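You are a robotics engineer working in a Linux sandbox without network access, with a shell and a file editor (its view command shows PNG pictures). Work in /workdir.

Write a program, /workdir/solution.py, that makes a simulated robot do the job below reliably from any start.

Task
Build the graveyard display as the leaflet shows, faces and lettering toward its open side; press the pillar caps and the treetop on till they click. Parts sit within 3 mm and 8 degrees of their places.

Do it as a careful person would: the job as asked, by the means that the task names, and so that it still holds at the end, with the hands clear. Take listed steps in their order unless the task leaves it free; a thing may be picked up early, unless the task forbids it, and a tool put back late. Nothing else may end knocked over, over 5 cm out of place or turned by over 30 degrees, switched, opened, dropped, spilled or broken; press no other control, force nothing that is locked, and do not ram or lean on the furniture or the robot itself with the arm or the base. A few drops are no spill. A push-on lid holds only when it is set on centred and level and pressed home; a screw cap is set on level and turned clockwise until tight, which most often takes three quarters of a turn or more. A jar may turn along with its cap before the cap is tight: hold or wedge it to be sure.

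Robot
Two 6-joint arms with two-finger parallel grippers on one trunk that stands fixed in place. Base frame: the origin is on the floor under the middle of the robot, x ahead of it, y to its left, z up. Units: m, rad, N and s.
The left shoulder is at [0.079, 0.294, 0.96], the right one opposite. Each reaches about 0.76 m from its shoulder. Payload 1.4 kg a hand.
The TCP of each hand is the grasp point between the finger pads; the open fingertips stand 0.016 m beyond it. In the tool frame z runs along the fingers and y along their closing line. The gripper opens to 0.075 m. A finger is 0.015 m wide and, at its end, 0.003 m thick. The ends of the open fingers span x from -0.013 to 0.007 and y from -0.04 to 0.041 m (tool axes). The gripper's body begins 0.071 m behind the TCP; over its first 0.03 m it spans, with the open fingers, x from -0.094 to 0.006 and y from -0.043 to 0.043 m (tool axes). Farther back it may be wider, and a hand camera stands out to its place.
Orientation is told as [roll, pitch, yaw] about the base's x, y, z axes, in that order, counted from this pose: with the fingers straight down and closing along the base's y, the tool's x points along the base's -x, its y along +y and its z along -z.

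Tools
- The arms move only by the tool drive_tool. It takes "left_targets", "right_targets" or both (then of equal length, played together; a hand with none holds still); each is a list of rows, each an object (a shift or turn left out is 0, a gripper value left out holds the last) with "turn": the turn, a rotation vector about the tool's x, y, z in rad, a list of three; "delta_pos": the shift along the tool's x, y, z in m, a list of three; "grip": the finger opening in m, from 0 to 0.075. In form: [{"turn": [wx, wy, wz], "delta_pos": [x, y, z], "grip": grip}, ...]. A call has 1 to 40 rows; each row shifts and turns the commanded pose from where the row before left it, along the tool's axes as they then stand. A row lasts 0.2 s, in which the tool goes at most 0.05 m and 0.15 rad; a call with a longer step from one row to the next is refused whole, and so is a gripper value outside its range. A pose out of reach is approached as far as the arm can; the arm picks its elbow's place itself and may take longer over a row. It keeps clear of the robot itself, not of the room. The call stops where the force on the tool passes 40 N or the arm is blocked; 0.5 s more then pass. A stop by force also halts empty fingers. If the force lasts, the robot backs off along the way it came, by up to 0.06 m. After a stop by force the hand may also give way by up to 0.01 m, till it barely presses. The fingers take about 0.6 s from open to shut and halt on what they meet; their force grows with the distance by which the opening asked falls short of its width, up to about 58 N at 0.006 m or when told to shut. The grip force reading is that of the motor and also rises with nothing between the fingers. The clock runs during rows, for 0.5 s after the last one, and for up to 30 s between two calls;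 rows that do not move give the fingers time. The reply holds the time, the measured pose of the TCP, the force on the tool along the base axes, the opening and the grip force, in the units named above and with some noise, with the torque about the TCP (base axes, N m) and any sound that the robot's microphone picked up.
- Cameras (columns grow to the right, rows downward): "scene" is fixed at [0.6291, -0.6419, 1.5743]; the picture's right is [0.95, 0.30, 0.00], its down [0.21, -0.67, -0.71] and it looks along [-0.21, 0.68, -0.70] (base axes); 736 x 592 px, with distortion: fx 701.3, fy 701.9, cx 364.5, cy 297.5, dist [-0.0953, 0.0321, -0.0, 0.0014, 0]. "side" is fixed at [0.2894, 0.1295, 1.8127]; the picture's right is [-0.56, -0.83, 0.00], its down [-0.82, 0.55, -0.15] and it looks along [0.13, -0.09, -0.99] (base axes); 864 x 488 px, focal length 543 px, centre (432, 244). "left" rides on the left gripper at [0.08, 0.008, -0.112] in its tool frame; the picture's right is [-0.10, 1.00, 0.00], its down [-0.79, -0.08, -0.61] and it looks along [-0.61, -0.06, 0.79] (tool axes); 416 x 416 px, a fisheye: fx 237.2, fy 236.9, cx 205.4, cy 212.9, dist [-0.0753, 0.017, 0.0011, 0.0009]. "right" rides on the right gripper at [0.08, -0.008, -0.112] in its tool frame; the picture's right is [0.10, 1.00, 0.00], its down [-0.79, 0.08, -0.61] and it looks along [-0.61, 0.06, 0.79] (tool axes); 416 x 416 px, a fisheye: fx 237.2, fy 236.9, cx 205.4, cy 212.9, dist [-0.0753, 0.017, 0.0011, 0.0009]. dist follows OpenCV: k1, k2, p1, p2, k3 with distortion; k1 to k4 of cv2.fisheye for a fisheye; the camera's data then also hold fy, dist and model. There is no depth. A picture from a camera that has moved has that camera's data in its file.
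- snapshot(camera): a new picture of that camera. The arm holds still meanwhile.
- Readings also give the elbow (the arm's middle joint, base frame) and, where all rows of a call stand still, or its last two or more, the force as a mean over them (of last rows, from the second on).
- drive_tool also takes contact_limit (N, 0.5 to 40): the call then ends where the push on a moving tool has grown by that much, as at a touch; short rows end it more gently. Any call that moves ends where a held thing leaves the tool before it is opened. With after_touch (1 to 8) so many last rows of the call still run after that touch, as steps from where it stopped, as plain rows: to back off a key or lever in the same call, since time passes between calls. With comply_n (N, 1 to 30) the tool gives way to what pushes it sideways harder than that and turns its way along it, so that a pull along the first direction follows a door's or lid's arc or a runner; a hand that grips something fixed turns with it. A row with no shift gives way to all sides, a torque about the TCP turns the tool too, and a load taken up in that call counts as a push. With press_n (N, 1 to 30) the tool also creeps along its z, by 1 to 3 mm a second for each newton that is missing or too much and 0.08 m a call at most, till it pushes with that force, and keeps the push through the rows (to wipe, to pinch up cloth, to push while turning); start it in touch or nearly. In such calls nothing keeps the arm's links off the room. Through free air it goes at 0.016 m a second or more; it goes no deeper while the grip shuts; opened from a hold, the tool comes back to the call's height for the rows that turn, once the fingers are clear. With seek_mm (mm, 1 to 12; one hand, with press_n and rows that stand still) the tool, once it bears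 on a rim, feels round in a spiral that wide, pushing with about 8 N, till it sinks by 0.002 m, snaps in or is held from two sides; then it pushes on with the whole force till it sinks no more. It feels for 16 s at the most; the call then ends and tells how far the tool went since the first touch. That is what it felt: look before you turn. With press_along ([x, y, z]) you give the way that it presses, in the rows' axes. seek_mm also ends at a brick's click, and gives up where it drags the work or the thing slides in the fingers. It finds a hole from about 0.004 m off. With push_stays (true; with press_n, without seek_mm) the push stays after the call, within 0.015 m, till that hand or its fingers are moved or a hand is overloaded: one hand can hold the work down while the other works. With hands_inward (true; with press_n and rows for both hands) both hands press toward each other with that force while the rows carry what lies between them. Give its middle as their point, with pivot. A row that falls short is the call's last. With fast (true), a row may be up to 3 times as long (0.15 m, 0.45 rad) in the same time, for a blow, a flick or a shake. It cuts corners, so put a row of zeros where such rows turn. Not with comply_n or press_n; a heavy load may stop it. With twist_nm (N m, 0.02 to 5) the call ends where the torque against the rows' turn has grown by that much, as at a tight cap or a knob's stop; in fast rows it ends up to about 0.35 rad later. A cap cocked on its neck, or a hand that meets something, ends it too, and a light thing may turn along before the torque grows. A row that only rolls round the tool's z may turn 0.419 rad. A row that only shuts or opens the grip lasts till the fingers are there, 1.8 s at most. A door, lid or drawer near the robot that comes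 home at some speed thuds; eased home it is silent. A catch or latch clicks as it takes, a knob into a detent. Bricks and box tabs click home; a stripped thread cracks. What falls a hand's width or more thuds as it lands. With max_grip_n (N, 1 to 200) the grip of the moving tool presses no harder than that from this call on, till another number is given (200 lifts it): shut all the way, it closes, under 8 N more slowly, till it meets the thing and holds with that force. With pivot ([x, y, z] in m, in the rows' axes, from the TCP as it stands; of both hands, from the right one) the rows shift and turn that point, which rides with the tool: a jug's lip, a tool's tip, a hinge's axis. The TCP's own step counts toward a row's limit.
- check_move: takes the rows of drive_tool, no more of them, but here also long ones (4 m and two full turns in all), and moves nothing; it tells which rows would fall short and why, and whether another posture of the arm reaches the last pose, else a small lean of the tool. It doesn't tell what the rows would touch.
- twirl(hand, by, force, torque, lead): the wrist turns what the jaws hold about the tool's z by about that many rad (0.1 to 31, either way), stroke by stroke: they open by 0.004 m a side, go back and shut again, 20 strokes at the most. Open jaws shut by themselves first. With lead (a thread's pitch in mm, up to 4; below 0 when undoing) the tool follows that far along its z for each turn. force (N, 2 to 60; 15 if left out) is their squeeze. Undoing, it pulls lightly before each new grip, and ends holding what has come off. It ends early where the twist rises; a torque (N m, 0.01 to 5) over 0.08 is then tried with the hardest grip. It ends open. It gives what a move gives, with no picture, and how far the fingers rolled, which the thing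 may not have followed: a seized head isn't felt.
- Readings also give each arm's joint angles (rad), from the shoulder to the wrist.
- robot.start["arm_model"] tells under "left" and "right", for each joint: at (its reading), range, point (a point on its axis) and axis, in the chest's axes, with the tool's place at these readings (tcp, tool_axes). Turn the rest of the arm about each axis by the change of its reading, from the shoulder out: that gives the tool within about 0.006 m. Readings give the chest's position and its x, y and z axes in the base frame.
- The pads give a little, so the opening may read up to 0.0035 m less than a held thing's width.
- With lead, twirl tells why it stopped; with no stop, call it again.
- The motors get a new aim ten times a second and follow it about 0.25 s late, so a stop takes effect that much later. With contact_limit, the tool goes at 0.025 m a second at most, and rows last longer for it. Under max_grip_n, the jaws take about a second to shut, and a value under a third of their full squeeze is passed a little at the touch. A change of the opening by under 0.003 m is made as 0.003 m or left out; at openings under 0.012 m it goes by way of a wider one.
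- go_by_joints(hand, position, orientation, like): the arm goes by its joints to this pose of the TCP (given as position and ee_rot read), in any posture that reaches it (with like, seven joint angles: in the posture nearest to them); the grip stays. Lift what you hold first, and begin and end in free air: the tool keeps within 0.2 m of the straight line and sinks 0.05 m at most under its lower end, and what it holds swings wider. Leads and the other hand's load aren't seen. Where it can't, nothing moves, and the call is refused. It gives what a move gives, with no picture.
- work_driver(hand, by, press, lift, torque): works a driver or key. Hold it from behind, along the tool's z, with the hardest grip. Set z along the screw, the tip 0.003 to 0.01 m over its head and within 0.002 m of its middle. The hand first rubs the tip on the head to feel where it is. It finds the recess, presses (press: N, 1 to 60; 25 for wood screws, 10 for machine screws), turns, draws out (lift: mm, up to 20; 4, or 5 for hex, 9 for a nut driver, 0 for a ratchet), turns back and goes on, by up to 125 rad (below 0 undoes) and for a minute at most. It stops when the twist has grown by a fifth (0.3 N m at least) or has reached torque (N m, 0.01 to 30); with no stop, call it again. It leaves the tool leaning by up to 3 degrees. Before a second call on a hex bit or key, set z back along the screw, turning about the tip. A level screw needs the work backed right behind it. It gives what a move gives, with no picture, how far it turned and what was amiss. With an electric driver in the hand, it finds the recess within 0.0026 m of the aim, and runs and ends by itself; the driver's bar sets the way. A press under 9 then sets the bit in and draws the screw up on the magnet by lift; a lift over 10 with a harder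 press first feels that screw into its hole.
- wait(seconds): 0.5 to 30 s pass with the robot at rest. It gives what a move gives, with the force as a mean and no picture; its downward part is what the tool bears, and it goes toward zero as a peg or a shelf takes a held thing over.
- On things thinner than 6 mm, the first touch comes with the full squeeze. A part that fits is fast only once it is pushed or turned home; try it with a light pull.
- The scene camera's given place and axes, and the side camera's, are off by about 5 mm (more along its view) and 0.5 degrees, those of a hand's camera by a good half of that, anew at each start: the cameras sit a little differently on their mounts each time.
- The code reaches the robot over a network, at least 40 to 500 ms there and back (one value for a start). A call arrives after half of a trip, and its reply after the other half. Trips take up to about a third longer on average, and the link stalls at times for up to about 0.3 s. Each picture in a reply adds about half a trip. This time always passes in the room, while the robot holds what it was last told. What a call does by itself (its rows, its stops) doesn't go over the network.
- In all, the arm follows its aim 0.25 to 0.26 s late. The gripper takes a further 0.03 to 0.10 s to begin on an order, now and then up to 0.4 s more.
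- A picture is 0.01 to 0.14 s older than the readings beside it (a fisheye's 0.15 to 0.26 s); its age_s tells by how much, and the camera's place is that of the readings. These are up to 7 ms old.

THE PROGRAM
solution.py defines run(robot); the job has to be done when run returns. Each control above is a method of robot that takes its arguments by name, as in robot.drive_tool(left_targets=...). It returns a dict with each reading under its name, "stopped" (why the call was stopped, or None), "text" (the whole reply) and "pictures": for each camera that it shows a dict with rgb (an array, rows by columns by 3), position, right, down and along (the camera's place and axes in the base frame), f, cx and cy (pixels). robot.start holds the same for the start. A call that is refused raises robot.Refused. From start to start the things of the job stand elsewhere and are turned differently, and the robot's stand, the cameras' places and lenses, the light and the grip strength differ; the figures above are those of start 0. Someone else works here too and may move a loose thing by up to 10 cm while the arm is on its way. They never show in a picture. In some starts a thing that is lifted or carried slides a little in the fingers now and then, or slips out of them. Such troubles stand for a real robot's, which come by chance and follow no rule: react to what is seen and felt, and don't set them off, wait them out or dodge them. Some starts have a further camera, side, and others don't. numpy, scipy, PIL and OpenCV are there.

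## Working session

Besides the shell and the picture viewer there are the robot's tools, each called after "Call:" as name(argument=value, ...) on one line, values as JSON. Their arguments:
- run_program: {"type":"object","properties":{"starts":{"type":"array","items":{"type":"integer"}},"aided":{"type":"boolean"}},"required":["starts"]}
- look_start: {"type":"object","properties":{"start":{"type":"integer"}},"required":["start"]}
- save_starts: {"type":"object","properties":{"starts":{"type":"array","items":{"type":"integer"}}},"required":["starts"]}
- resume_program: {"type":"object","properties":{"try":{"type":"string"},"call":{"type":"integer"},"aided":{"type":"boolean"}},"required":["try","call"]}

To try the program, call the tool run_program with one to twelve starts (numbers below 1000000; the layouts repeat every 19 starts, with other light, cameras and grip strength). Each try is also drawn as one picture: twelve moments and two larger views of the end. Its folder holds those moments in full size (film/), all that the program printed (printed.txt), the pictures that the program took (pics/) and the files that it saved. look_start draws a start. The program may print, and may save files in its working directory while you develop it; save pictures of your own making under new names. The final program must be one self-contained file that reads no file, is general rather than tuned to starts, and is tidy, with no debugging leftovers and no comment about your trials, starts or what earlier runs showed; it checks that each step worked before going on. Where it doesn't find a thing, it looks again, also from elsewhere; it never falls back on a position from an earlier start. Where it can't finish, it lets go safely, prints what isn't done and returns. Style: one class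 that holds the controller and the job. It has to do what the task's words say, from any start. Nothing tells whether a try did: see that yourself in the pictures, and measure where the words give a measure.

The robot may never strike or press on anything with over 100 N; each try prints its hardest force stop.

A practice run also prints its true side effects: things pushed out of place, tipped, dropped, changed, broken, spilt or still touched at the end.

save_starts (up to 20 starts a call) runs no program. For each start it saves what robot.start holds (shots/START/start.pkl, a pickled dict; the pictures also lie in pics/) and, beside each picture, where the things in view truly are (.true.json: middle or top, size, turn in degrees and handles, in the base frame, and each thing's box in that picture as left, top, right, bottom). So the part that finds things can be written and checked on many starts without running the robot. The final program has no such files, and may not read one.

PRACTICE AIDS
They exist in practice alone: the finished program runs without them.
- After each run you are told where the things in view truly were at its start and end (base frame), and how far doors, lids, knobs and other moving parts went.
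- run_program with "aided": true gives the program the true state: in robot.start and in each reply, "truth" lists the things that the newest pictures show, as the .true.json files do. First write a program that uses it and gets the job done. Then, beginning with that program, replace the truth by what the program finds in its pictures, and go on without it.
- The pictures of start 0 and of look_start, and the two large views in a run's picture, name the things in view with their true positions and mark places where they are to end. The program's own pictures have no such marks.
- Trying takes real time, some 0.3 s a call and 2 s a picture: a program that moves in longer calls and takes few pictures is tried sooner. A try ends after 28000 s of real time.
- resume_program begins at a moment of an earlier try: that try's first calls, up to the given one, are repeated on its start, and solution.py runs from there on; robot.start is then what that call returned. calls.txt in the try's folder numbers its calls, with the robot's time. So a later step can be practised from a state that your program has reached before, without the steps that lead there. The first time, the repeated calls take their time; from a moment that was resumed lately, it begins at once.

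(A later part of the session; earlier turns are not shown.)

```bash
cd /workdir; cat src/f_find.py
```

```text
    # ------------------------------------------------------------ finding things

    def survey(self):
        """Find the bench and everything on it, and learn the arms' flaws on the way."""
        for arm in self.arms:
            self.park(arm)
        views, need = [], None
        for arm in self.arms:
            views.append(self.overview(arm))
            self.find_leaflet(views)
            cells = self.ground(0.02)
            need = np.ones(len(cells))[:, None] * np.ones(len(SIDES)) if need is None else need
            views += islice(self.views_of(cells, need, [arm]), 7)
            self.find_leaflet(views)
            self.park(arm)
        for latest in (views, views[len(views) // 2:]):
            for thing, share in self.discover(latest, False):
                if thing.parent is None and share < 0.6:
                    self.lose(thing)
        if any(thing.lost for thing in self.parts):
            self.discover(views, True)
        self.surveyed = True

    def overview(self, arm):
        """A view from high up in which the plinth and the bench are recognised."""
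        for number, (bearing, tilt) in enumerate(((-40, 25), (-25, 35), (-55, 25), (-35, 10))):
            place = arm_root(arm.side)[:3, 3] + rot_z(arm.side * bearing * DEG) @ (0.32, 0, 0.02)
            self.travel(arm, pose(place, hand_turn(arm.side * (bearing + 15) * DEG, tilt * DEG)), WIDE, 3)
            view = self.snapshot(arm)
            if number == 0:
                self.study_hand(view)
            if self.watch_plinth(view) and (not self.rack.lost or self.find_bench(view)):
                return self.observe(view, False)
        raise RuntimeError("the plinth and the bench are not in sight")

    def watch_plinth(self, view):
        """Track the plinth in a view or, if that is from high enough, look for it anew. Tells whether the view shows it."""
        height = view.pose[2, 3] - TABLE
        if not self.plinth.lost:
            expect(view, self.scene(view, self.parts + [self.plinth]))
            if self.in_sight(view, self.plinth) < 1500 or height < LOW_VIEW:
                return False
            self.loosen(self.plinth, (0.1, 0.1, 0, 0, 0, 0.05))
            if self.track(view, self.plinth, (5, 5, 0, 0, 0, 3)):
                return True
        if height < HIGH_VIEW:
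            return False
        dots, self.plinth.lost = self.plinth.kind.dots, True
        expect(view, self.scene(view, self.parts))
        grid = np.array([pose((x, y, TABLE)) for x in np.arange(0.24, 0.84, 0.03) for y in np.arange(-0.45, 0.5, 0.03)])
        starts = best_of([view], dots, grid, 1) @ FACE_SPINS[:18:6]
        place = best_of([view], dots, climb([view], dots, starts, sliding(25, 15), self.chance, 30), 1)
        place = best_of([view], dots, climb([view], dots, place @ FACE_SPINS[::18], tumbling(4, 2), self.chance, 40), 1)[0]
        gain, covered, _ = support([view], dots, place[None])[:, 0]
        if gain < 0.35 * covered or covered < 2500:
            return False
        self.reset(self.plinth, None, pose((*place[:2, 3], TABLE), rot_z(yaw_of(place))), (25, 25, 0, 0, 0, 4))
        self.plinth.lost = not self.track(view, self.plinth, (5, 5, 0, 0, 0, 3))
        return not self.plinth.lost

    def find_bench(self, view):
        """Find the table with its rack and stand, on which the plinth lies."""
        expect(view, self.scene(view))
        view.explained[:] = 0.5
        middle = self.where(self.plinth)[:3, 3]
        grid = np.array([pose(middle, rot_z(yaw * DEG)) @ pose((-x, -y, 0)) for yaw in range(-170, 0, 10)
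                         for x in np.arange(0, 0.45, 0.03) for y in np.arange(-0.16, 0.06, 0.03)])
        places = climb([view], LANDMARKS, best_of([view], LANDMARKS, grid, 6), sliding(15, 4), self.chance, 24)
        place = best_of([view], LANDMARKS, places, 1)
        gain, covered, _ = support([view], LANDMARKS, place)[:, 0]
        self.note("bench", place[0, :3, 3] * 1e3, yaw_of(place[0]) / DEG, gain, covered)
        if gain < 0.1 * covered:
            return False
        self.reset(self.rack, None, place[0], (5, 5, 0, 0, 0, 1.5))
        self.reset(self.stand, None, place[0] @ STAND_ON_BENCH, (6, 6, 0, 0, 0, 2))
        return True

    def find_leaflet(self, views):
        self.recall(views, [self.leaflet])
        starts = self.where(self.rack) @ np.array([pose((x, 0.095, 0)) for x in (0.14, 0.22)])
        places = climb(views, LEAFLET_FOOT, starts, sliding(20, 2), self.chance, 20, 10)
        self.reset(self.leaflet, None, best_of(views, LEAFLET_FOOT, places, 1)[0], (3, 3, 0, 0, 0, 1))

    def recall(self, views, without=()):
        """Bring earlier views up to date with what is known now."""
        for view in views:
            view.pose = self.where(self.rack) @ view.from_rack
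            expect(view, self.scene(view, without))

    def observe(self, view, with_plinth=True):
        """Learn from a view what it tells of the known things."""
        if with_plinth:
            self.watch_plinth(view)
        for holder in (self.rack, self.stand):
            if not self.surveyed:
                self.adopt([view], self.seat_guesses([slot for slot in SLOTS if getattr(self, slot.base) is holder]))
            expect(view, self.scene(view, self.parts + [holder]))
            if self.in_sight(view, holder) > 1000:
                self.track(view, holder, (0, 0, 0, 0, 0, 0))
        self.notice_gaps(view)
        view.from_rack = self.relate(self.rack, view.arm.camera)[0]
        return view

    def ground(self, spacing):
        """A grid of points just above the table, the plinth, the rack and the stand."""
        grid = np.stack(np.meshgrid(np.arange(-0.122, 0.56, spacing), np.arange(-0.245, 0.245, spacing), [0], indexing="ij"), -1)
        points = apply(self.where(self.rack), grid.reshape(-1, 3))
        for holder in (self.plinth, self.rack, self.stand):
            body, local = holder.shape.solids[0].corners, apply(inverse(self.where(holder)), points)
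            points[np.all(np.abs(local[:, :2]) < body.max(0)[:2], 1) & (not holder.lost), 2] = TABLE + body[:, 2].max()
        return points + Z * GROUND_RISE

    def views_of(self, points, need, arms, near=0.22):
        """Yield views, each from where a camera sees most of the points from the sides that are still needed."""
        while True:
            options = [self.vantage(arm, points, need, near) for arm in arms]
            best = max(options, key=lambda option: option.worth * (1 if option.arm.parked else 1.3))
            if best.worth <= 0:
                return
            arm = best.arm
            need *= (1 - 0.85 * best.sights) * (1 - 0.4 * best.sights.max(1, keepdims=True))
            self.park(self.other(arm))
            self.travel(arm, best.tool, None if arm.held else WIDE, 3)
            yield self.observe(self.snapshot(arm))

    def vantage(self, arm, points, need, near):
        """The best of many random poses for an arm's camera."""
        count, chance = 1500, self.chance
        aims = points[chance.choice(len(points), count, p=need.sum(1) / need.sum())]
        bearings = np.arctan2(*(aims - arm.root.place[:3, 3]).T[1::-1]) + chance.normal(0, 0.9, count)
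        angles = np.c_[bearings, -chance.uniform(-0.3, 0.9, count), chance.normal(0, 0.25, count)]
        tools = np.tile(np.eye(4), (count, 1, 1))
        tools[:, :3, :3] = Rotation.from_euler("ZYX", angles).as_matrix() @ DOWNWARD
        rays = np.c_[chance.uniform(-0.5, 0.5, count), chance.uniform(-0.6, -0.1, count), np.ones(count)]
        rays *= (near * chance.uniform(0.7, 1.4, count) / np.linalg.norm(rays, axis=1))[:, None]
        tools[:, :3, 3] = aims - np.einsum("nij,nj->ni", tools[:, :3, :3], apply(arm.camera.place, rays))
        postures, strain = self.strain(arm, tools)
        lowest = TABLE + (0.095 if any(thing.lost for thing in self.things) else 0.04) + 0.05 * bool(arm.held)
        kept = np.flatnonzero((strain < 1.2) & (tools[:, 2, 3] > lowest))[:150]
        if len(kept):
            kept = kept[self.room_for(arm, postures[kept], WIDE, self.obstacles([arm.held]), False, horizon=0.03) > 0.022]
        if not len(kept):
            return Record(arm=arm, worth=0)
        blank, heights = self.blank_view(arm, np.eye(4), WIDE), self.heights([arm.held])
        blank.nearness = np.where(blank.usable, draw(arm.lens, [blank.hand], (0, 0, arm.lens.width, arm.lens.height), False)[0][0], 1e3).ravel()
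        best = Record(arm=arm, worth=0)
        for tool in tools[kept]:
            camera = tool @ arm.camera.place
            _, distances, clear = glimpse(blank, apply(inverse(camera), points).T)
            ways = (camera[:3, 3] - points) / distances[:, None]
            marks = points[:, None] + ways[:, None] * np.minimum(SIGHT_STEPS, distances[:, None])[..., None]
            clear &= np.all(heights[height_cells(marks)] < marks[..., 2], 1)
            sights = np.maximum(ways @ SIDES.T, 0) ** 3 * (clear * np.minimum(near / distances, 1) ** 2)[:, None]
            if np.sum(sights * need) > best.worth:
                best = Record(arm=arm, worth=np.sum(sights * need), tool=tool, sights=sights)
        return best

    def heights(self, without):
        """A map of how high the known things stand."""
        heights = np.zeros((HEIGHT_CELLS, HEIGHT_CELLS))
        for thing in self.things:
            if not thing.lost and thing not in without:
                points = apply(self.where(thing), thing.kind.points)
                np.maximum.at(heights, height_cells(points), points[:, 2])
        return heights

    def odd_sites(self, views, thorough):
        """Points of the ground over which the views show something that is not known: the middles of such spots, or all."""
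        ground, totals = self.ground(0.003), 0
        points = np.vstack([ground, ground + Z * 0.025]) if thorough else ground
        for view in views:
            panels = [Record(shape=thing.kind.bulk, place=inverse(view.pose) @ self.where(thing))
                      for thing in self.parts if thing.kind.name == "fence" and not thing.lost]
            barred = maximum_filter(draw(view.lens, panels, (0, 0, view.lens.width, view.lens.height), False)[1][0], 5).ravel()
            pixels, distances, clear = glimpse(view, apply(inverse(view.pose), points).T)
            vague = (barred[pixels] > 0) | (view.explained[pixels] == 0.75)
            weights = clear / np.maximum(distances, 0.2) ** 3
            totals = totals + weights * np.where(vague, [[0], [0.15]], [1 - view.explained[pixels], np.ones(len(points))])
        odd = (totals[0] > (0.6 if thorough else 0.8) * (totals[1] + 3)).reshape(1 + thorough, GROUND_COLUMNS, -1).any(0)
        odd = blurred(odd.astype(np.float32), 2.0)
        if not thorough:
            return thinned(ground[((odd == maximum_filter(odd, 5)) & (odd > 0.45)).ravel()], 0.008) - Z * GROUND_RISE
        ground, odd = ground.reshape(*odd.shape, 3)[::2, ::2].reshape(-1, 3), maximum_filter(odd, 5)[::2, ::2].ravel()
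        return ground[[k for k in np.argsort(-odd)[:250] if odd[k] > 0.4]] - Z * GROUND_RISE

    def missing(self, kind):
        return [thing for thing in self.parts if thing.kind is kind and thing.lost]

    def seat_guesses(self, seats):
        """Guesses that lost parts stand in those of the seats that are free."""
        guesses = []
        for seat in seats:
            base, kind = getattr(self, seat.base), seat.kind
            if self.missing(kind) and not base.lost and not self.occupant(seat) and all(name in self.seated for name in seat.on):
                spins = FACE_SPINS[::3] if kind.name in ("doll", "treetop") else FACE_SPINS[:1]
                guesses += [Record(kind=kind, place=self.seat_pose(seat) @ spin, weight=1.15, base=base,
                                   spreads=(0.4, 0.4, 1, 1.5, 1.5, 8 if len(spins) > 1 else 1)) for spin in spins]
        return guesses

    def occupant(self, seat):
        """The part that stands in or just over a seat, if any."""
        middle = apply(self.where(getattr(self, seat.base)), seat.place[:3, 3])
        for thing in self.parts:
            place = self.where(thing)
            if (thing.kind is seat.kind and not thing.lost and thing.parent not in self.arms
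                    and norm((place[:3, 3] - middle) * [1, 1, 0.4]) < 0.008 and lean_of(place) < 30 * DEG):
                return thing
        return None

    def site_guesses(self, views, kind, sites, ups):
        """Guesses that a part of this kind rests at one of the sites with one of these sides up (None for any)."""
        guesses, wanted = [], 4 + 3 * len(self.missing(kind))
        holders = self.obstacles([thing for thing in self.parts if thing not in self.seated.values()])
        paper = [make_obstacle(self.leaflet.shape, self.where(self.leaflet), 0.012 if kind.name == "ghost" else -0.005)]
        for up in ups:
            upright = up is kind.rests[0]
            if up is None:
                turns = Rotation.random(150, random_state=self.chance).as_matrix()
            else:
                turns = [rot_z(yaw * DEG) @ turn(least_turn(up, Z)) for yaw in np.arange(0, 360 / (kind.turns if upright else 1), 22.5)]
            places = np.array([pose(site) for site in sites])[:, None] @ np.array([resting(kind.shape, r, 0, 0, 0) for r in turns])
            gains, covered, _ = support(views, kind.dots, places.reshape(-1, 4, 4)).reshape(3, len(sites), -1)
            scores = np.maximum(gains, 0) ** 2 / (covered + 1)
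            chosen = [k for k in np.argsort(-scores.max(1))[:wanted] if scores[k].max() > 0]
            if chosen:
                size = max(4, 0.2 * kind.shape.radius / MM)
                starts = places[chosen, scores[chosen].argmax(1)]
                ends = (climb(views, kind.dots, starts, tumbling(size, 14), self.chance, 40, 14) if up is None
                        else climb(views, kind.dots, starts, sliding(size, 12), self.chance))
                spreads = (3, 3, 3, 10, 10, 10) if up is None else (2, 2, 0.1, 0.1, 0.1, 6) if upright else (2, 2, 1, 6, 6, 6)
                ends = ends[(clearance(carried(ends, kind.shape.middle[None]), np.zeros(1), holders) > -2 * MM)
                            & (clearance(carried(ends, kind.points), np.zeros(len(kind.points)), paper) > 0)]
                guesses += [Record(kind=kind, place=place, weight=0.7 if up is None else 1 if up is kind.usual else 0.8, base=None,
                                   spreads=spreads) for place in ends]
        return guesses

    def discover(self, views, thorough, any_way=False):
        """Give the lost parts the poses that account best for what the known scene leaves unexplained.

        A quick search thinks only of parts that rest as they usually do."""
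        self.recall(views)
        if not self.surveyed:
            self.adopt(views, self.seat_guesses(SLOTS))
        sites, guesses = self.odd_sites(views, thorough), self.seat_guesses(SEATS + SLOTS * self.surveyed)
        for kind in KINDS.values():
            if self.missing(kind) and len(sites):
                guesses += self.site_guesses(views, kind, sites, kind.rests + [None] * any_way if thorough else [kind.usual])
        found = self.adopt(views, guesses)
        if found and thorough and any(thing.lost for thing in self.parts):
            found += self.discover(views, thorough, any_way)
        return found

    def adopt(self, views, guesses):
        """Accept the guesses that hold up, the best first. Gives the parts found, and how plainly each shows."""
        accepted = []
        for guess in guesses:
            guess.rated, guess.score = -1, np.inf
        while guesses:
            guess = guesses.pop(int(np.argmax([guess.score for guess in guesses])))
            kind, middle = guess.kind, apply(guess.place, guess.kind.shape.middle)
            if not self.missing(kind) or sum(other is kind and norm(middle - point) < 0.008 for other, point in self.mirages) > 1:
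                continue
            if guess.rated < len(accepted):
                tables = [support([view], kind.dots, JITTERS @ guess.place) for view in views]
                guess.totals = sum(table[:, table[0].argmax()] for table in tables)
                guess.rated, guess.score = len(accepted), guess.weight * guess.totals[0]
                gain, covered, alike = guess.totals
                stocked = guess.base in (self.rack, self.stand) and not self.surveyed
                needed = 150 - min(covered, 130) if stocked else kind.vivid * max(120, 0.2 * covered)
                guesses += [guess] * bool(gain > needed and alike > 0.45 * covered)
                continue
            if guess.base is None:
                guess.place = best_turned(views, kind, guess.place, self.chance)
            thing = min(self.missing(kind), key=lambda thing: norm(self.where(thing)[:3, 3] - middle))
            self.reset(thing, guess.base, inverse(self.where(guess.base)) @ guess.place, guess.spreads)
            thing.faced = not kind.face
            self.note("found", thing, guess.totals)
            accepted.append((thing, guess.totals[0] / guess.totals[1] / kind.vivid))
            for view in views:
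                expect(view, [Record(shape=kind.shape, place=inverse(view.pose) @ guess.place)], False)
                self.read_face(view, thing)
        return accepted

    def search(self, thing):
        """Look for a lost thing: first near where it was, then, and after failures with it, all over the bench."""
        thing.searches += 1
        cells, effort = self.ground(0.02), min(thing.searches + thing.failures // 3, 4)
        distances = np.linalg.norm(cells[:, :2] - self.where(thing)[:2, 3], axis=1)
        need = np.exp(-0.5 * (distances / (0.06 * effort ** 1.5)) ** 2)[:, None] * np.ones(len(SIDES)) + 1e-4
        views = []
        for view in islice(self.views_of(cells, need, self.arms), 1 + 2 * effort):
            views.append(view)
            if not thing.lost:
                break
        if not self.plinth.lost:
            self.discover(views, True, thing.searches > 1)

    def read_face(self, view, thing):
        """Gather what a view tells of where a thing's face is."""
        if not thing.faced:
            thing.signs += np.max([face_evidence(view, thing.kind, shifted(self.where(thing), Z * rise) @ FACE_SPINS)
                                   for rise in (-2 * MM, 0, 2 * MM)], 0)

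    def inspect(self, thing):
        """Look at a thing from several sides, turning its model's face to where it most likely is, until that is plain."""
        middle = apply(self.where(thing), thing.shape.middle)
        options = np.arange(0, len(FACE_SPINS), 1 if thing.kind.name == "ghost" else len(FACE_SPINS) // 2)
        need = 0.4 + np.maximum(-SIDES @ self.where(thing)[:3, 1], 0)[None]
        for view in islice(self.views_of((middle + Z * 0.02)[None], need, self.arms, 0.17), 4):
            if self.screened(view, thing):
                continue
            self.find_again(view, thing, (6, 6, 0.3, 0.5, 0.5, 10))
            expect(view, self.scene(view))
            self.read_face(view, thing)
            best = options[blurred(np.tile(thing.signs, 3)[None], 1.0)[0, len(FACE_SPINS) + options].argmax()]
            thing.place, thing.signs = thing.place @ FACE_SPINS[best], np.roll(thing.signs, -best)
            rivals = thing.signs[options[np.abs(wrap(options, len(FACE_SPINS))) > 9]]
            self.note("signs", thing.kind.name, best * 5, thing.signs[0], rivals.max())
            if thing.signs[0] > rivals.max() + 0.35 and (len(options) == 2 or thing.signs[0] > 0.3):
                self.loosen(thing, (0.3, 0.3, 0, 0, 0, 6))
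                thing.faced = self.track(view, thing, (2, 2, 0.3, 0.5, 0.5, 10))
                self.note("faced", thing.kind.name, yaw_of(self.where(thing)) / DEG)
                return

    def find_again(self, view, thing, slack):
        """Track a thing that the view must show, unless something is in the way."""
        if thing.lost or not (self.screened(view, thing) or self.track(view, thing, slack)):
            self.mirages.append((thing.kind, apply(self.where(thing), thing.shape.middle)))
            self.lose(thing)
            raise RuntimeError(f"the {thing.kind.name} is not where it was")
```

```bash
cd /workdir; cat src/h_handle.py
```

```text
    # ------------------------------------------------------------ handling

    def travel(self, arm, tool, gap=None, rest=0):
        """Bring the tool to a pose by a clear route, setting the fingers on the way."""
        goal = solve_arm(arm.side, inverse(arm.root.place) @ tool)[0]
        for strictness in (0.75, 0.6, 0.45, 0.3):
            postures = self.route(arm, goal, arm.gap if gap is None else gap, strictness)
            if postures is not None:
                break
        else:
            raise RuntimeError("no clear route")
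        path, before = [], arm.angles
        for posture in postures[1:]:
            q = posture - arm.flaws[6:12]
            q = posture - flaw_table(arm.side, q, np.sign(q - before)) @ arm.flaws
            rows = int(np.max(np.abs(q - before) / [0.05, 0.06, 0.07, 0.1, 0.1, 0.1])) + 2
            path += [before + (q - before) * (0.5 - 0.5 * np.cos(np.pi * k / rows)) for k in range(1, rows + 1)]
            before = q
        arm.parked = False
        self.follow(arm, path, rest, **({} if gap is None else {"grip": gap}))
        if norm(self.where(arm)[:3, 3] - tool[:3, 3]) > 0.025:
            raise RuntimeError("the arm did not get through")

    def park(self, arm):
        if not arm.parked:
            self.travel(arm, pose((0.28, 0.45 * arm.side, 0.98), hand_turn(0, 15 * DEG)))
            arm.parked = True

    def retreat(self, arm):
        """Draw the hand up out of whatever stands on the table."""
        if not arm.held and self.where(arm)[2, 3] < TABLE + 0.08:
            self.glide(arm, self.where(arm) @ pose(-Z * 0.025), 3)
        rise = TABLE + 0.11 + 0.03 * bool(arm.held) - self.where(arm)[2, 3]
        tools = np.array([shifted(self.where(arm), Z * share * rise) for share in (1, 0.75, 0.5, 0.25)])
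        fitting = np.isfinite(self.strain(arm, tools)[1])
        if rise > 0.005 and fitting.any():
            self.glide(arm, tools[fitting.argmax()], 5)

    def check_room(self, arm, tool, gap, without):
        """Make sure that the arm can take this pose as things are known to stand now."""
        postures, strain = self.strain(arm, tool[None])
        if not np.isfinite(strain[0]) or self.room_for(arm, postures, gap, self.obstacles(without))[0] < -1.5 * MM:
            raise RuntimeError("there is no room for the hand")

    def widest(self, thing, move):
        """The widest useful opening with which the fingers get to a thing."""
        postures = self.strain(move.arm, self.stance(thing) @ move.grasp @ np.array([pose(-Z * back) for back in (0, 0.015, 0.03)]))[0]
        obstacles = self.obstacles([thing])
        room = self.room_for(move.arm, postures, move.opening, obstacles).min()
        for extra in (10 * MM, 6 * MM, 3 * MM):
            if self.room_for(move.arm, postures, move.opening + extra, obstacles).min() > min(room - 0.2 * MM, (OPENING + extra) / 2):
                return min(move.opening + extra, WIDE)
        return move.opening

    def approach(self, arm, tool):
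        """Bring the tool to a pose along its fingers, anew if it lands beside it. Tells whether it got there."""
        trim, back = np.zeros(3), -STAND_OFF * tool[:3, 2]
        for allowed in (2 * MM, 2.5 * MM, 3.2 * MM, 4.5 * MM):
            self.land(arm, shifted(tool, -trim), apply(tool, FINGERTIPS), back)
            error = (self.where(arm) - tool)[:3, 3]
            self.note("landed", difference(self.where(arm), tool), arm)
            if norm(error) < allowed:
                return True
            if norm(error) > 7 * MM:
                break
            trim += 0.4 * error
        self.glide(arm, shifted(tool, back), 4)
        return False

    def reach(self, thing, move):
        """Bring the fingers to a thing, after a last look at it."""
        arm, gap = move.arm, move.opening and self.widest(thing, move)
        self.park(self.other(arm))
        self.travel(arm, self.stance(thing) @ move.grasp @ pose(-Z * STAND_OFF), gap or None, 3)
        if not gap:
            self.set_grip(arm, 0, max_grip_n=200)
            if arm.gap > 1.5 * MM:
                self.set_grip(arm, 30 * MM)
                raise RuntimeError("the fingers have shut on something")
        view = self.snapshot(arm)
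        if thing is self.plinth or thing.parent is self.plinth:
            self.need_plinth(view)
        if thing is not self.plinth:
            self.loosen(thing, (0.5, 0.5, 0, 2 * (thing.parent is self.rack), 0, 1))
            self.find_again(view, thing, (6, 6, 2, 3, 3, 10))
        self.notice_gaps(view)
        tool = self.stance(thing) @ move.grasp
        self.check_room(arm, tool, gap, [thing, None if gap else self.seated.get("trunk")])
        if not self.approach(arm, tool):
            self.shake(thing)
            raise RuntimeError(f"the fingers do not get to the {thing.kind.name}")

    def shake(self, thing):
        """Allow that the fingers have pushed a thing aside or askew."""
        self.loosen(thing, (3, 3, 0, 0, 0, 3) if thing is self.plinth else (3, 3, 0.5, 5, 5, 6))

    def pinch(self, thing, move):
        arm = move.arm
        self.reach(thing, move)
        self.set_grip(arm, 0, max_grip_n=12 if move.leaning else 200)
        self.note("grip", arm, move)
        if not max(move.width - 4.5 * MM, 1.2 * MM) < arm.gap < move.width + (12 if move.leaning else 4) * MM:
            self.release(arm, move.opening)
            self.shake(thing)
            raise RuntimeError(f"the fingers did not get the {thing.kind.name}")

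    def take(self, thing, move):
        """Pinch a thing as the move says and lift it. A slanting pinch stays light until the thing is out of its slot."""
        arm = move.arm
        self.pinch(thing, move)
        start, across = self.where(arm), (self.stance(thing) @ move.held)[:3, 1]
        self.unseat(thing)
        self.attach(thing, arm)
        held = thing.place @ move.held
        middle = apply(held, move.spot)
        thing.place = shifted(turned_about(thing.place, middle, least_turn(held[:3, 1], Y)), -Y * middle[1])
        settled = thing.slot.start + np.array([1, 3, 5])
        self.covariance[settled] = self.covariance[:, settled] = 0
        arm.held, arm.pinch, thing.setbacks = thing, middle * [1, 0, 1], 0
        askew = 5 if move.leaning and thing.kind.name != "fence" else 0.7
        self.loosen(thing, (1.5, 0.25, 2.5, askew, 4, askew) if move.leaning else (0.3, 0.25, 0.3, 0.7, 1, 0.7), arm.pinch)
        if move.leaning:
            if thing.kind.name != "fence":
                self.glide(arm, shifted(start, Z * 16 * MM), 5, 1, free=False)
            self.draw_out(arm, start, across * (across @ start[:3, 2]) * (thing.kind.name == "fence"), move.width)
        self.glide(arm, shifted(start, Z * move.lift), 5, 3)
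        self.track_held(self.snapshot(arm))

    def draw_out(self, arm, start, slant, width):
        """Pull ever harder on a thing that a slanting pinch may jam in its slot, until it is free. Then hold it fast.

        Part way out, the pull is eased and the hand lets the thing lean into line with the fingers, so that it does not spring."""
        aim, force, level = start, 2.5, 0
        for _ in range(24):
            risen = (self.where(arm) - start)[2, 3]
            if risen > (13 if arm.gap < width + 0.5 * MM else 28) * MM or force > 12:
                break
            if risen > level + 4.5 * MM and arm.gap > width:
                aim, force, level = shifted(start, -0.035 * slant * (1 - 0.14 / max(norm(slant), 0.14))), 2, risen
            self.press(arm, self.readings_for(arm, shifted(aim, Z * risen)), force * (Z + 0.5 * slant * (force > 2)),
                       apply(self.where(arm), arm.pinch))
            self.note("pull", force, arm.gap * 1e3, arm.squeeze, difference(self.where(arm), start) / UNITS)
            force += 0.7
        self.send(arm, [arm.command] * 5, grip=0, max_grip_n=200)

    def release(self, arm, gap):
        """Let go and draw the hand back along its fingers."""
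        if arm.held:
            self.attach(arm.held, None)
            arm.held = None
        if gap:
            self.set_grip(arm, gap)
        self.glide(arm, self.where(arm) @ pose(-Z * STAND_OFF), 4, 3)

    def track_held(self, view):
        """Find how the held thing lies in the fingers now."""
        arm, thing = view.arm, view.arm.held
        self.loosen(thing, (0.15, 0.03, 0.15, 0.1, 0.3, 0.1), arm.pinch)
        if arm.gap < 1.2 * MM:
            self.drop(arm)
        if self.screened(view, thing):
            return
        for slack in ((1, 0.1, 3, 0.5, 4, 0.5), (4, 0.5, 5, 3, 20, 3)):
            if self.track(view, thing, slack, arm.pinch):
                return
        raise RuntimeError(f"the {thing.kind.name} is not held as it should be")

    def put_down(self, thing, move):
        """Set the held thing on the table."""
        arm = move.arm
        goal = move.tool @ inverse(move.held)
        self.travel(arm, shifted(goal, Z * 0.03) @ inverse(thing.place), rest=3)
        view = self.snapshot(arm)
        self.loosen(thing, (0.15, 0.03, 0.15, 0.1, 0.3, 0.1), arm.pinch)
        self.track(view, thing, (1, 0.1, 3, 0.5, 4, 0.5), arm.pinch)
        self.glide(arm, shifted(goal, -Z * 0.5 * MM) @ inverse(thing.place), 6, 1, free=False)
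        self.release(arm, move.width + OPENING)
        if lean_of(thing.place) < (thing.kind.rights + 8) * DEG:
            middle = apply(thing.place, thing.shape.middle)
            upright = turn(least_turn(thing.place[:3, 2], Z)) @ thing.place[:3, :3]
            self.reset(thing, None, resting(thing.shape, upright, *middle[:2]), (2, 2, 0.1, 0.1, 0.1, 3))
        else:
            self.loosen(thing, (1.5, 1.5, 1, 3, 3, 4))
        self.find_again(self.snapshot(arm), thing, (6, 6, 1, 5, 5, 10))

    def seat_pose(self, seat):
        """Where a seat truly is, given how the parts that carry it stand."""
        place = self.where(getattr(self, seat.base)) @ seat.place
        tops = [apply(self.where(self.seated[name]), (0, 0, 0.06)) for name in seat.on if name in self.seated]
        if tops and len(tops) == len(seat.on):
            place[:2, 3] = np.mean(tops, 0)[:2]
        if len(tops) == 2:
            place[:3, :3] = rot_z(np.arctan2(*(tops[1] - tops[0])[1::-1]))
        return place

    def need_plinth(self, view):
        """Track the plinth in a view and tell whether it shows there. If it has been moved, all plans are void."""
        before = self.where(self.plinth)
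        seen = self.watch_plinth(view)
        if self.plinth.lost or norm(self.where(self.plinth)[:3, 3] - before[:3, 3]) > 0.012:
            raise RuntimeError("the plinth is not where it was")
        return seen

    def sight_seat(self, arm, seat):
        """Look at the held thing and at what is to carry it."""
        view = self.snapshot(arm)
        self.track_held(view)
        seen = self.need_plinth(view) if seat.base == "plinth" else self.track(view, getattr(self, seat.base), np.zeros(6))
        for name in seat.on:
            self.loosen(self.seated[name], (0.1, 0.1, 0, 0.15, 0.15, 0.3))
            if self.track(view, self.seated[name], (0.3, 0.3, 0.3, 1, 1, 2)):
                seen = True
            else:
                self.doubtful |= self.in_plain_sight(view, self.seated[name])
        if not seen and seat.base == "plinth":
            self.doubtful = True
            raise RuntimeError(f"the {seat.name}'s place is not in sight")

    def likely_gap(self, thing, seat, misses):
        """The shift from the seat that is most likely to fit, given the tool poses that did not."""
        base = getattr(self, seat.base)
        slope = both(self.where(base)[:3, :3]) @ self.relate(base, thing)[1]
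        spread = (slope @ self.covariance @ slope.T)[:2, :2]
        grid = np.stack(np.meshgrid(*[np.arange(-24, 25) * 0.25 * MM] * 2), -1)
        belief = 0
        for share, wider in ((0.7, spread + np.eye(2) * (0.35 * MM) ** 2), (0.3, 6 * spread + np.eye(2) * (0.8 * MM) ** 2)):
            belief += share / np.sqrt(np.linalg.det(wider)) * np.exp(-0.5 * np.sum(grid @ np.linalg.inv(wider) * grid, -1))
        middle = self.seat_pose(seat)[:2, 3]
        for miss in misses:
            tried = (self.where(base) @ miss @ thing.place)[:2, 3] - middle
            belief *= 1 - 0.6 * np.exp(-0.5 * np.sum((grid - tried) ** 2, -1) / (0.55 * MM) ** 2)
        return np.r_[grid.reshape(-1, 2)[blurred(belief, 2.5).argmax()], 0]

    def insert(self, thing, seat, move):
        """Lower the held thing into its seat. Where it meets the rim, lift it and try again."""
        arm, base = move.arm, getattr(self, seat.base)
        spin = pose(rotation=self.seat_pose(seat)[:3, :3].T @ (move.tool @ inverse(move.held))[:3, :3])

        def tool(height, aside=np.zeros(3)):
            return shifted(self.seat_pose(seat) @ spin, aside + Z * height) @ inverse(thing.place)

        def offset():
            return self.where(thing)[:3, 3] - self.seat_pose(seat)[:3, 3]

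        def lower(height, rows, rest=1):
            self.glide(arm, shifted(aim, Z * (height - offset()[2] + (self.where(arm) - aim)[2, 3])), rows, rest, free=False)

        def sink():
            """Go down by stages for as long as the thing follows, then see that it has not just slid in the fingers."""
            while True:
                before = offset()[2]
                lower(max(before - 13 * MM, -4 * MM), 4, 2)
                if not 2 * MM < offset()[2] < before - 5 * MM:
                    break
            self.track_held(self.snapshot(arm))
            self.note("down", offset(), aside, seat, arm)
            return ((offset()[2] < max(5 * MM, 0.35 * rim) or seat.clicks) and norm(offset()[:2]) < 5 * MM
                    and lean_of(self.where(thing)) < 12 * DEG)

        rim = seat.depth
        self.travel(arm, tool(rim + HOVER), rest=3)
        self.sight_seat(arm, seat)
        self.check_room(arm, tool(0), move.width, [thing])
        trim, gain, misses = np.zeros(3), 0.8, []
        for attempt in range(18):
            looking = attempt % 6 == 0
            height = rim + (7 if looking else 0.5) * MM
            aside = self.likely_gap(thing, seat, misses)
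            aim = tool(height, aside - trim)
            self.land(arm, aim, self.seat_pose(seat)[:3, 3] + Z * height, Z * 12 * MM, 3 if looking else 1)
            error = (offset() - aside - Z * height) * [1, 1, looking]
            self.note("hover", offset(), aside, seat, arm)
            trim, gain = trim + gain * error, max(0.3, gain / (1 + gain))
            if looking:
                self.sight_seat(arm, seat)
            elif norm(error) < 1.8 * MM:
                misses.append(self.relate(base, arm)[0])
                lower(max(rim - 7 * MM, -2 * MM), 4)
                misses.append(self.relate(base, arm)[0])
                self.note("try", offset(), aside, seat, arm)
                if seat.kind.name == "cap":
                    thing.fast = offset()[2] < rim - 1.5 * MM and self.click(arm, thing.place[:3, 3], self.where(thing)[:3, 3])
                    if thing.fast:
                        return
                elif offset()[2] < rim - 3 * MM:
                    if sink():
                        return
                    lower(rim + 3 * MM, 3)
                    self.check_room(arm, tool(0), move.width, [thing])
                elif len(misses) <= 2:
                    touching = self.relate(base, thing)[0]
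                    touching[2, 3] += rim - 0.7 * MM - offset()[2]
                    self.fuse([sighting(base, thing, touching, np.diag([0, 0, (0.7 * MM) ** -2, 0, 0, 0]))])
        self.glide(arm, tool(rim + HOVER), 3)
        thing.setbacks, self.doubtful = thing.setbacks + 1, self.doubtful or bool(seat.on)
        raise RuntimeError(f"the {thing.kind.name} does not go in")

    def click(self, arm, tip, over, hardest=34):
        """Press down ever harder with a point of the tool, keeping it over a point, for as long as something resists.

        Tells whether something clicked."""
        start = shifted(self.where(arm), (over - apply(self.where(arm), tip)) * [1, 1, 0])
        point, trim, heard = apply(start, tip), np.zeros(3), self.clicks
        for force in range(6, hardest + 1, 4):
            drift = apply(self.where(arm), tip) - point
            if norm(drift) > (8 + 0.2 * force) * MM:
                break
            trim -= 0.6 * drift * [1, 1, 0]
            reply = self.press(arm, self.readings_for(arm, shifted(start, trim + drift * Z)), -Z * force, point)
            self.note("press", force, (apply(self.where(arm), tip) - point) / MM, arm.force, reply["stopped"], self.clicks - heard)
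            if self.clicks > heard or reply["stopped"]:
                break
        self.press(arm, arm.angles, np.zeros(3), point)
        return self.clicks > heard

    def place(self, thing, seat, move):
        """Put the held thing into a seat, let go and see how it stands."""
        arm, base = move.arm, getattr(self, seat.base)
        self.insert(thing, seat, move)
        self.release(arm, move.width + OPENING)
        loose = seat.clicks and not thing.fast
        place = inverse(self.where(base)) @ pose(self.seat_pose(seat)[:3, 3] + Z * 3 * MM * loose, rot_z(yaw_of(thing.place)))
        self.reset(thing, base, place, (0.7, 0.7, 2, 2, 2, 3) if loose else (0.3, 0.3, 0.3, 1, 1, 2))
        view = self.snapshot(arm)
        self.watch_plinth(view)
        expected, known = thing.place, self.covariance.copy()
        if not (self.track(view, thing, (3, 3, 5, 6, 6, 6)) and self.sits(thing, seat)):
            thing.place, self.covariance, self.doubtful = expected, known, True
        self.note("placed", thing, seat, not self.doubtful)
        if seat.base == "plinth":
            self.seated[seat.name] = thing

    def sits(self, thing, seat):
        """Whether a part is in its seat; one that is yet to be pressed on may still stand higher."""
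        place, goal = self.where(thing), self.seat_pose(seat)
        step = (place[:3, 3] - goal[:3, 3]) / MM
        spin = wrap(yaw_of(place) - yaw_of(goal), 2 * np.pi / thing.kind.turns)
        if seat.clicks:
            return thing.fast or norm(step[:2]) < 3 and step[2] < 7
        return (thing.faced and norm(step[:2]) < 2.8 and -4 < step[2] < 2.5 and lean_of(place) < 7 * DEG
                and (thing.kind.turns == ROUND or abs(spin) < (5 if thing.kind.name in ("doll", "ghost") else 10) * DEG))

    def carry(self, things, goals=None, seat=None):
        """Make the next move toward bringing one of the things to a goal pose, or out of the way."""
        self.busy = things[0]
        move = self.plan(things, goals, seat)
        if not move and self.busy.failures and self.busy.parent not in self.arms:
            move = self.make_room(things, goals, seat)
        if not move and self.busy.parent in self.arms:
            move = self.any_way_down(self.busy)
        if not move:
            raise RuntimeError(f"no way to move the {self.busy.kind.name}")
        thing = self.busy = move.thing
        self.note("plan", thing, seat.name if seat else "aside " + thing.kind.name, move)
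        self.park(self.other(move.arm))
        if not move.arm.held:
            self.take(thing, move)
            slip = difference(inverse(thing.place), move.held)
            if norm(slip[:3]) > 6 * MM or norm(slip[3:]) > 8 * DEG:
                return
        if move.seat:
            self.place(thing, move.seat, move)
        else:
            self.put_down(thing, move)

    def press_treetop(self, seat):
        """Press the treetop on with the shut fingers in its fork, holding the trunk upright."""
        tree = self.busy = self.seated[seat.name]
        options, obstacles = [], self.obstacles([tree, self.seated["trunk"]])
        for arm in self.arms:
            tools = self.where(tree) @ FORK_PRESSES
            postures, strain = self.strain(arm, np.array([tools, tools @ pose(-Z * STAND_OFF)]))
            costs = strain.max(0) + np.where(self.room_for(arm, postures[0], 0, obstacles) > 2 * MM, 0, np.inf)
            costs += 0.4 * (np.arange(len(tools)) > 1) + self.chance.exponential(0.3 * tree.failures, len(tools))
            options += [Record(arm=arm, grasp=grasp, opening=0, cost=cost) for grasp, cost in zip(FORK_PRESSES, costs)]
        move = min(options, key=lambda move: move.cost)
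        if not np.isfinite(move.cost):
            raise RuntimeError("the treetop is out of reach")
        self.note("fork", move.arm.name, move.cost)
        self.reach(tree, move)
        home = pose((self.where(self.plinth) @ seat.place)[:3, 3], rot_z(yaw_of(self.where(tree))))
        tree.fast |= self.click(move.arm, FINGERTIPS, apply(home, FORK), 10 if tree.fast else 34)
        self.release(move.arm, 0)
        self.reset(tree, self.plinth, inverse(self.where(self.plinth)) @ home, (1.5, 1.5, 0.5 if tree.fast else 2.5, 2, 2, 3))
        view = self.snapshot(move.arm)
        self.watch_plinth(view)
        if not self.track(view, tree, (6, 6, 2, 6, 6, 8)) and not tree.fast:
            self.lose(tree)
        self.note("placed", tree, seat, tree.fast)
        if not self.done(seat):
            self.doubtful = True
            raise RuntimeError("the treetop is not on yet")
```

```bash
cd /workdir; cat src/i_job.py; tools/lines.sh 054_start209 420 450 220
```

```text
    # ------------------------------------------------------------ moving the plinth within reach

    def hardship(self, places):
        """For poses of the plinth: how hard the arms would find it to fill the open seats."""
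        roots = np.array([arm.root.place[:2, 3] for arm in self.arms])
        fetching = (np.maximum(np.linalg.norm(roots - self.where(self.rack)[:2, 3], axis=1) - 0.56, 0) / 0.05) ** 2
        total = np.zeros(len(places))
        for seat in SEATS:
            if self.done(seat):
                continue
            if seat.kind.name == "fence":
                strains = [self.strain(arm, (places @ seat.place)[:, None] @ FENCE_HOLDS)[1].min(1) for arm in self.arms]
                total += np.minimum(np.min(strains + (fetching - fetching.min())[:, None], 0), 30)
            else:
                distances = np.linalg.norm((places @ seat.place)[:, None, :2, 3] - roots, axis=-1).min(1)
                total += (np.maximum(distances - (0.5 if seat.clicks else 0.54), 0) / (0.04 if seat.clicks else 0.06)) ** 2
        return total

    def better_place(self):
        """A shift of the plinth that is worth making and the parts in its way, or None."""
        here, bench = self.where(self.plinth), self.where(self.rack)
        now = self.hardship(here[None])[0]
        if now < (12 if self.drags else 5):
            return None
        grid = np.stack(np.meshgrid(np.arange(-0.03, 0.42, 0.01), np.arange(-0.175, 0.02, 0.01), [0]), -1).reshape(-1, 3)
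        shifts = (apply(bench, grid) - here[:3, 3]) * [1, 1, 0]
        places = np.array([shifted(here, shift) for shift in shifts])
        corners = (inverse(bench) @ places) @ np.array([(x * MM, y * MM, 0, 1) for x, y in CORNERS.values()]).T
        costs = self.hardship(places) + 6 * np.linalg.norm(shifts, axis=1) + (np.maximum(-0.225 - corners[:, 1].min(1), 0) / 0.015) ** 4
        shifts, costs = shifts[costs < now], costs[costs < now]
        ways = np.linspace(0, 1, 7)[:, None, None, None] * (shifts @ here[:3, :3])[:, None, :2]
        blockers = []
        for thing in self.things:
            points = thinned(apply(inverse(here) @ self.where(thing), thing.kind.points)[:, :2], 0.012)
            if thing is self.leaflet:
                points = apply(inverse(here) @ self.where(thing), np.linspace((-0.21, 0, 0), (0.21, 0, 0), 30))[:, :2]
            if thing.lost or thing is self.plinth or thing.parent is self.plinth:
                continue
            room = np.abs(points - ways).max(-1).min(-1) - 0.084
            if thing in self.parts and thing.parent is None:
                blocking = (room.min(0) < np.minimum(0.012, room[0] - 0.002)) | (room[-1] < 0.012)
                blockers.append((thing, blocking))
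                costs = costs + 0.7 * blocking
            else:
                costs = costs + np.where(room.min(0) < np.minimum(0.008, room[0] - 0.001), np.inf, 0)
        if not len(costs) or costs.min() > now - 2:
            return None
        best = costs.argmin()
        self.note("drag", shifts[best] * 1e3, now, costs[best], [thing.kind.name for thing, blocking in blockers if blocking[best]])
        return shifts[best], [thing for thing, blocking in blockers if blocking[best]]

    def drag(self, shift):
        """Slide the plinth, holding it by two free pegs or by a part that stands in a square pocket."""
        self.busy, options = self.plinth, []
        riders = [thing for thing in self.things if thing is self.plinth or thing.parent is self.plinth]
        carriers = {name for seat in SEATS if seat.name in self.seated for name in seat.on}
        for handle in [self.plinth] + [thing for name, thing in self.seated.items() if name not in carriers
                                       and thing.kind.name in ("mound", "headstone", "pillar")]:
            grasps = grasp_table(handle.kind)
            station = self.source_station(handle, grasps)
            station.costs += self.make_station(grasps, shifted(station.place, shift)).costs
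            station.checked = np.isinf(station.costs)
            for index, arm in enumerate(self.arms):
                self.check_station(station, grasps, index, np.zeros(len(grasps.costs)), self.obstacles([handle]))
                costs = np.where(station.checked[index], station.costs[index], np.inf)
                for choice in zip(*np.unravel_index(np.argsort(costs, None)[:5], costs.shape)):
                    move = make_move(arm, grasps, *choice)
                    move.thing, move.cost = handle, costs[choice]
                    postures = self.strain(arm, (shifted(station.place, shift) @ move.grasp)[None])[0]
                    if np.isfinite(move.cost) and self.room_for(arm, postures, move.opening, self.obstacles(riders))[0] > 2 * MM:
                        options.append(move)
        if not options:
            raise RuntimeError("the plinth cannot be brought within reach")
        move = min(options, key=lambda move: move.cost)
        self.note("handle", move.thing.kind.name, move.arm.name, move.cost, move.width * 1e3)
        self.pinch(move.thing, move)
        arm, start = move.arm, self.where(move.arm)
        self.glide(arm, shifted(start, shift), 4 + int(norm(shift) / 0.008), 1, free=False)
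        place = self.where(arm) @ inverse(start) @ self.where(self.plinth)
        self.reset(self.plinth, None, pose((*place[:2, 3], TABLE), rot_z(yaw_of(place))), (2, 2, 0, 0, 0, 2))
        self.release(arm, move.opening)
        self.drags += 1
        self.need_plinth(self.snapshot(arm))

    # ------------------------------------------------------------ the job

    def done(self, seat):
        thing = self.seated.get(seat.name)
        if thing and seat.name == "treetop":
            return thing.fast and norm((thing.place[:3, 3] - seat.place[:3, 3])[:2]) < 2.5 * MM
        return bool(thing)

    def locked(self, seat):
        """Whether a seat's part carries another, or is shut in by a cap."""
        return any(seat.name in other.on or other.clicks and set(other.on) & set(seat.on)
                   for other in SEATS if other.name in self.seated and other is not seat)

    def take_stock(self):
        """Count the parts as seated that sit in their seats."""
        for seat in SEATS:
            thing = self.occupant(seat)
            if (seat.name not in self.seated and thing and self.sits(thing, seat) and all(name in self.seated for name in seat.on)
                    and (thing.fast or seat.kind.name != "cap")):
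                self.attach(thing, self.plinth)
                self.seated[seat.name] = thing

    def second_opinion(self, view, thing):
        """The step from where a part on the plinth is taken to be to where one view shows it, or None if it is not there.

        What the view cannot tell is not a number."""
        known = self.covariance.copy()
        self.loosen(thing, SEAT_DOUBT)
        found, self.covariance = self.fit(view, thing), known
        if not found or found.misfit > 0.9 or found.backing < -0.1:
            return None
        camera = self.relate(self.plinth, view.arm.camera)[0]
        scaled = both(camera[:3, :3]) * (SEAT_DOUBT * UNITS)[:, None]
        left = np.diag(np.linalg.inv(np.eye(6) + scaled @ found.information @ scaled.T))
        self.note("opinion", thing, found, np.where(left < 0.5, difference(camera @ found.place, thing.place) / UNITS, np.nan))
        return np.where(left < 0.5, difference(camera @ found.place, thing.place), np.nan)

    def audit(self):
        """Look at the display from several sides and count out the parts that most views show to be amiss."""
        seats = [seat for seat in SEATS if seat.name in self.seated]
        middles = np.array([apply(self.where(self.seated[seat.name]), seat.kind.shape.middle) for seat in seats])
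        opinions = {seat.name: [] for seat in seats}
        for view in islice(self.views_of(middles + Z * 0.012, np.ones((len(seats), len(SIDES))), self.arms, 0.18), 4):
            for seat in seats:
                if not self.plinth.lost and self.in_plain_sight(view, self.seated[seat.name]):
                    opinions[seat.name].append(self.second_opinion(view, self.seated[seat.name]))
        self.doubtful = self.plinth.lost
        for seat in seats[::-1]:
            thing, steps = self.seated[seat.name], [step for step in opinions[seat.name] if step is not None]
            thing.place = nudged(thing.place, np.nanmedian(steps + [np.zeros(6)], 0))
            self.note("placed", thing, seat, self.sits(thing, seat), len(steps), len(opinions[seat.name]))
            if thing.fast or self.locked(seat):
                continue
            if len(opinions[seat.name]) > 2 * len(steps):
                self.lose(thing)
            elif not self.sits(thing, seat):
                self.loosen(thing, SEAT_DOUBT)
                self.unseat(thing)

    def fill(self, seat):
        """Make the next move toward filling a seat."""
        things = [arm.held for arm in self.arms if arm.held] or [
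            thing for thing in self.parts if thing.kind is seat.kind and not thing.lost and thing not in self.seated.values()]
        if not things:
            raise RuntimeError(f"no {seat.kind.name} is to be found")
        if not things[0].faced and things[0].parent not in self.arms:
            self.busy = things[0]
            self.inspect(things[0])
        if things[0].faced:
            spins = FACE_SPINS[::3] if seat.name == "treetop" else FACE_SPINS[:1]
            self.carry(things, self.seat_pose(seat) @ spins, seat)
        else:
            spots = self.free_spots(things[0], self.obstacles(things))
            self.carry(things, [pose((x, y, TABLE), rot_z(yaw * DEG)) for x, y in spots for yaw in (-110, -90, -70)])

    def step(self):
        """Do the next thing that the job needs. Tells whether there was any."""
        self.busy, self.reserved = None, []
        held = [arm.held for arm in self.arms if arm.held]
        if not self.surveyed:
            self.survey()
            return True
        if self.plinth.lost:
            self.search(self.plinth)
            return True
        self.take_stock()
        seat = next((seat for seat in SEATS if not self.done(seat)), None)
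        stage = "whole" if seat is None else seat.kind.name if seat.kind.name in ("pillar", "cap") else None
        lost = [thing for thing in self.parts if thing.lost and thing.searches < (4 if seat and thing.kind is seat.kind else 2)]
        strays = [thing for thing in self.parts if not thing.lost and thing not in self.seated.values() and not held
                  and np.all(np.abs(apply(self.relate(self.plinth, thing)[0], thing.shape.middle)[:2]) < 0.09)]
        patience = len(self.seated) + sum(thing.failures for thing in self.parts)
        better = seat and self.plinth.failures < 3 + patience and self.better_place()
        if better:
            swept = [apply(shifted(self.where(self.plinth), k * better[0]), self.plinth.shape.solids[0].corners) for k in (0, 1)]
            self.reserved = [make_obstacle(model([solid(np.vstack(swept) / MM, "grass")]), np.eye(4), 0.012)]
        if self.doubtful and self.seated:
            self.audit()
        elif held and (better or seat is None or held[0].kind is not seat.kind or held[0].setbacks > 1 and held[0].setbacks % 3 != 1):
            self.carry(held)
        elif lost and not held:
            self.search(min(lost, key=lambda thing: thing.searches))
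        elif stage and stage not in self.audited and not held:
            self.audit()
            if all(self.done(other) for other in SEATS[:SEATS.index(seat) if seat else None]):
                self.audited.add(stage)
        elif seat is None:
            return False
        elif any(thing.kind is not seat.kind for thing in strays):
            self.carry([thing for thing in strays if thing.kind is not seat.kind][:1])
        elif better and better[1]:
            self.carry(better[1])
        elif better:
            self.drag(better[0])
        elif seat.name in self.seated:
            self.press_treetop(seat)
        else:
            self.fill(seat)
        return True

    def blame(self, thing):
        """Count a failure against a thing. After every second one a loose part is looked for anew."""
        thing.failures += 1
        thing.setbacks += 1
        if thing.failures % 2 == 0 and thing in self.parts and thing.parent not in self.arms and thing not in self.seated.values():
            self.lose(thing)

    def build(self):
        """Work until the display stands, or until too much has gone wrong."""
        troubles, shaken = 0, False
        for _ in range(200):
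            self.note("keep", "")
            try:
                if shaken:
                    shaken = False
                    for arm in self.arms:
                        self.retreat(arm)
                if not self.step():
                    break
            except Exception as trouble:
                self.note("trouble", trouble)
                print(f"Setback: {trouble}.")
                troubles, shaken = troubles + 1, True
                if self.busy:
                    self.blame(self.busy)
                if troubles > 30:
                    break
        self.finish()

    def let_go(self, arm):
        """Lower what the hand holds until it touches, and release it."""
        if arm.held:
            lowest = apply(self.where(arm.held), arm.held.shape.corners)[:, 2].min()
            self.glide(arm, shifted(self.where(arm), Z * (TABLE - lowest)), 12, free=False, contact_limit=8)
            self.release(arm, arm.gap + OPENING)

    def finish(self):
        """Let go, draw both hands clear and say what is not done."""
        for action, arm in product((self.let_go, self.retreat, self.park), self.arms):
            try:
                action(arm)
            except Exception as trouble:
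                print(f"Setback with the {arm.name} arm: {trouble}.")
        undone = [seat.name for seat in SEATS if not self.done(seat)]
        print("Not done: " + ", ".join(undone) + "." if undone else "The graveyard display is built.")
421 hover [-0.8 0.6 -0.3] aside [0.0 0.0] F -0.1
422 try [-0.7 0.2 -6.7] aside [0.0 0.0] F 1.6
426 fence q0.26 s2.3 b1.00 held [5.5 -0.3 53.4]
426 down [-0.9 -0.1 1.2] aside [0.0 0.0] F 0.83
429 plinth q0.19 s1.8 b0.50 
429 fence q0.17 s1.8 b0.45 
429 PLACED left fence [0.1 -0.1 -0.1 1.5 0.2 -0.4] True
429 PLAN t825 cpu59 right fence [641.2 250.0] left cost 4.0 to right fence tilts 27 20 w4 z39 lean True
431 fence q0.35 s1.0 b0.46 
433 landed [-0.1 0.8 -0.2 0.1 0.1 0.0] [-1.8 -0.3 -0.2]
434 grip 4.7 of 4.0, 52.1 N
435 pull 2.50 4.70 12.60 [0.6 0.0 0.8 0.0 -0.1 -0.0]
436 pull 3.20 4.70 12.00 [0.6 -0.4 1.1 -0.0 -0.0 -0.0]
437 pull 3.90 4.70 11.60 [0.6 0.0 1.3 0.0 -0.1 0.0]
438 pull 4.60 4.70 11.90 [0.6 -0.3 1.6 -0.1 -0.0 -0.0]
439 pull 5.30 4.70 11.30 [0.6 -0.7 2.4 -0.1 0.0 0.0]
440 pull 6.00 4.30 11.00 [0.6 -0.5 2.8 -0.1 -0.0 0.1]
441 ! stopped in row 5 (left hand): the held thing left the tool; the commanded pose is now the measured one ['stopped in row 5 (left hand): the held thing left the tool; the commanded pose is now the measured one']
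442 TROUBLE the fence has slipped out of the fingers
445 rack q0.16 s2.1 b0.71 
447 rack q0.10 s1.7 b0.84 
449 rack q0.10 s1.8 b0.72 
449 FOUND fence [667.2 243.2 742.0] up [0.0 1.0 0.0] yaw 89 [5899.3 7316.3 6376.4] 
449 TROUBLE no way to move the fence
```

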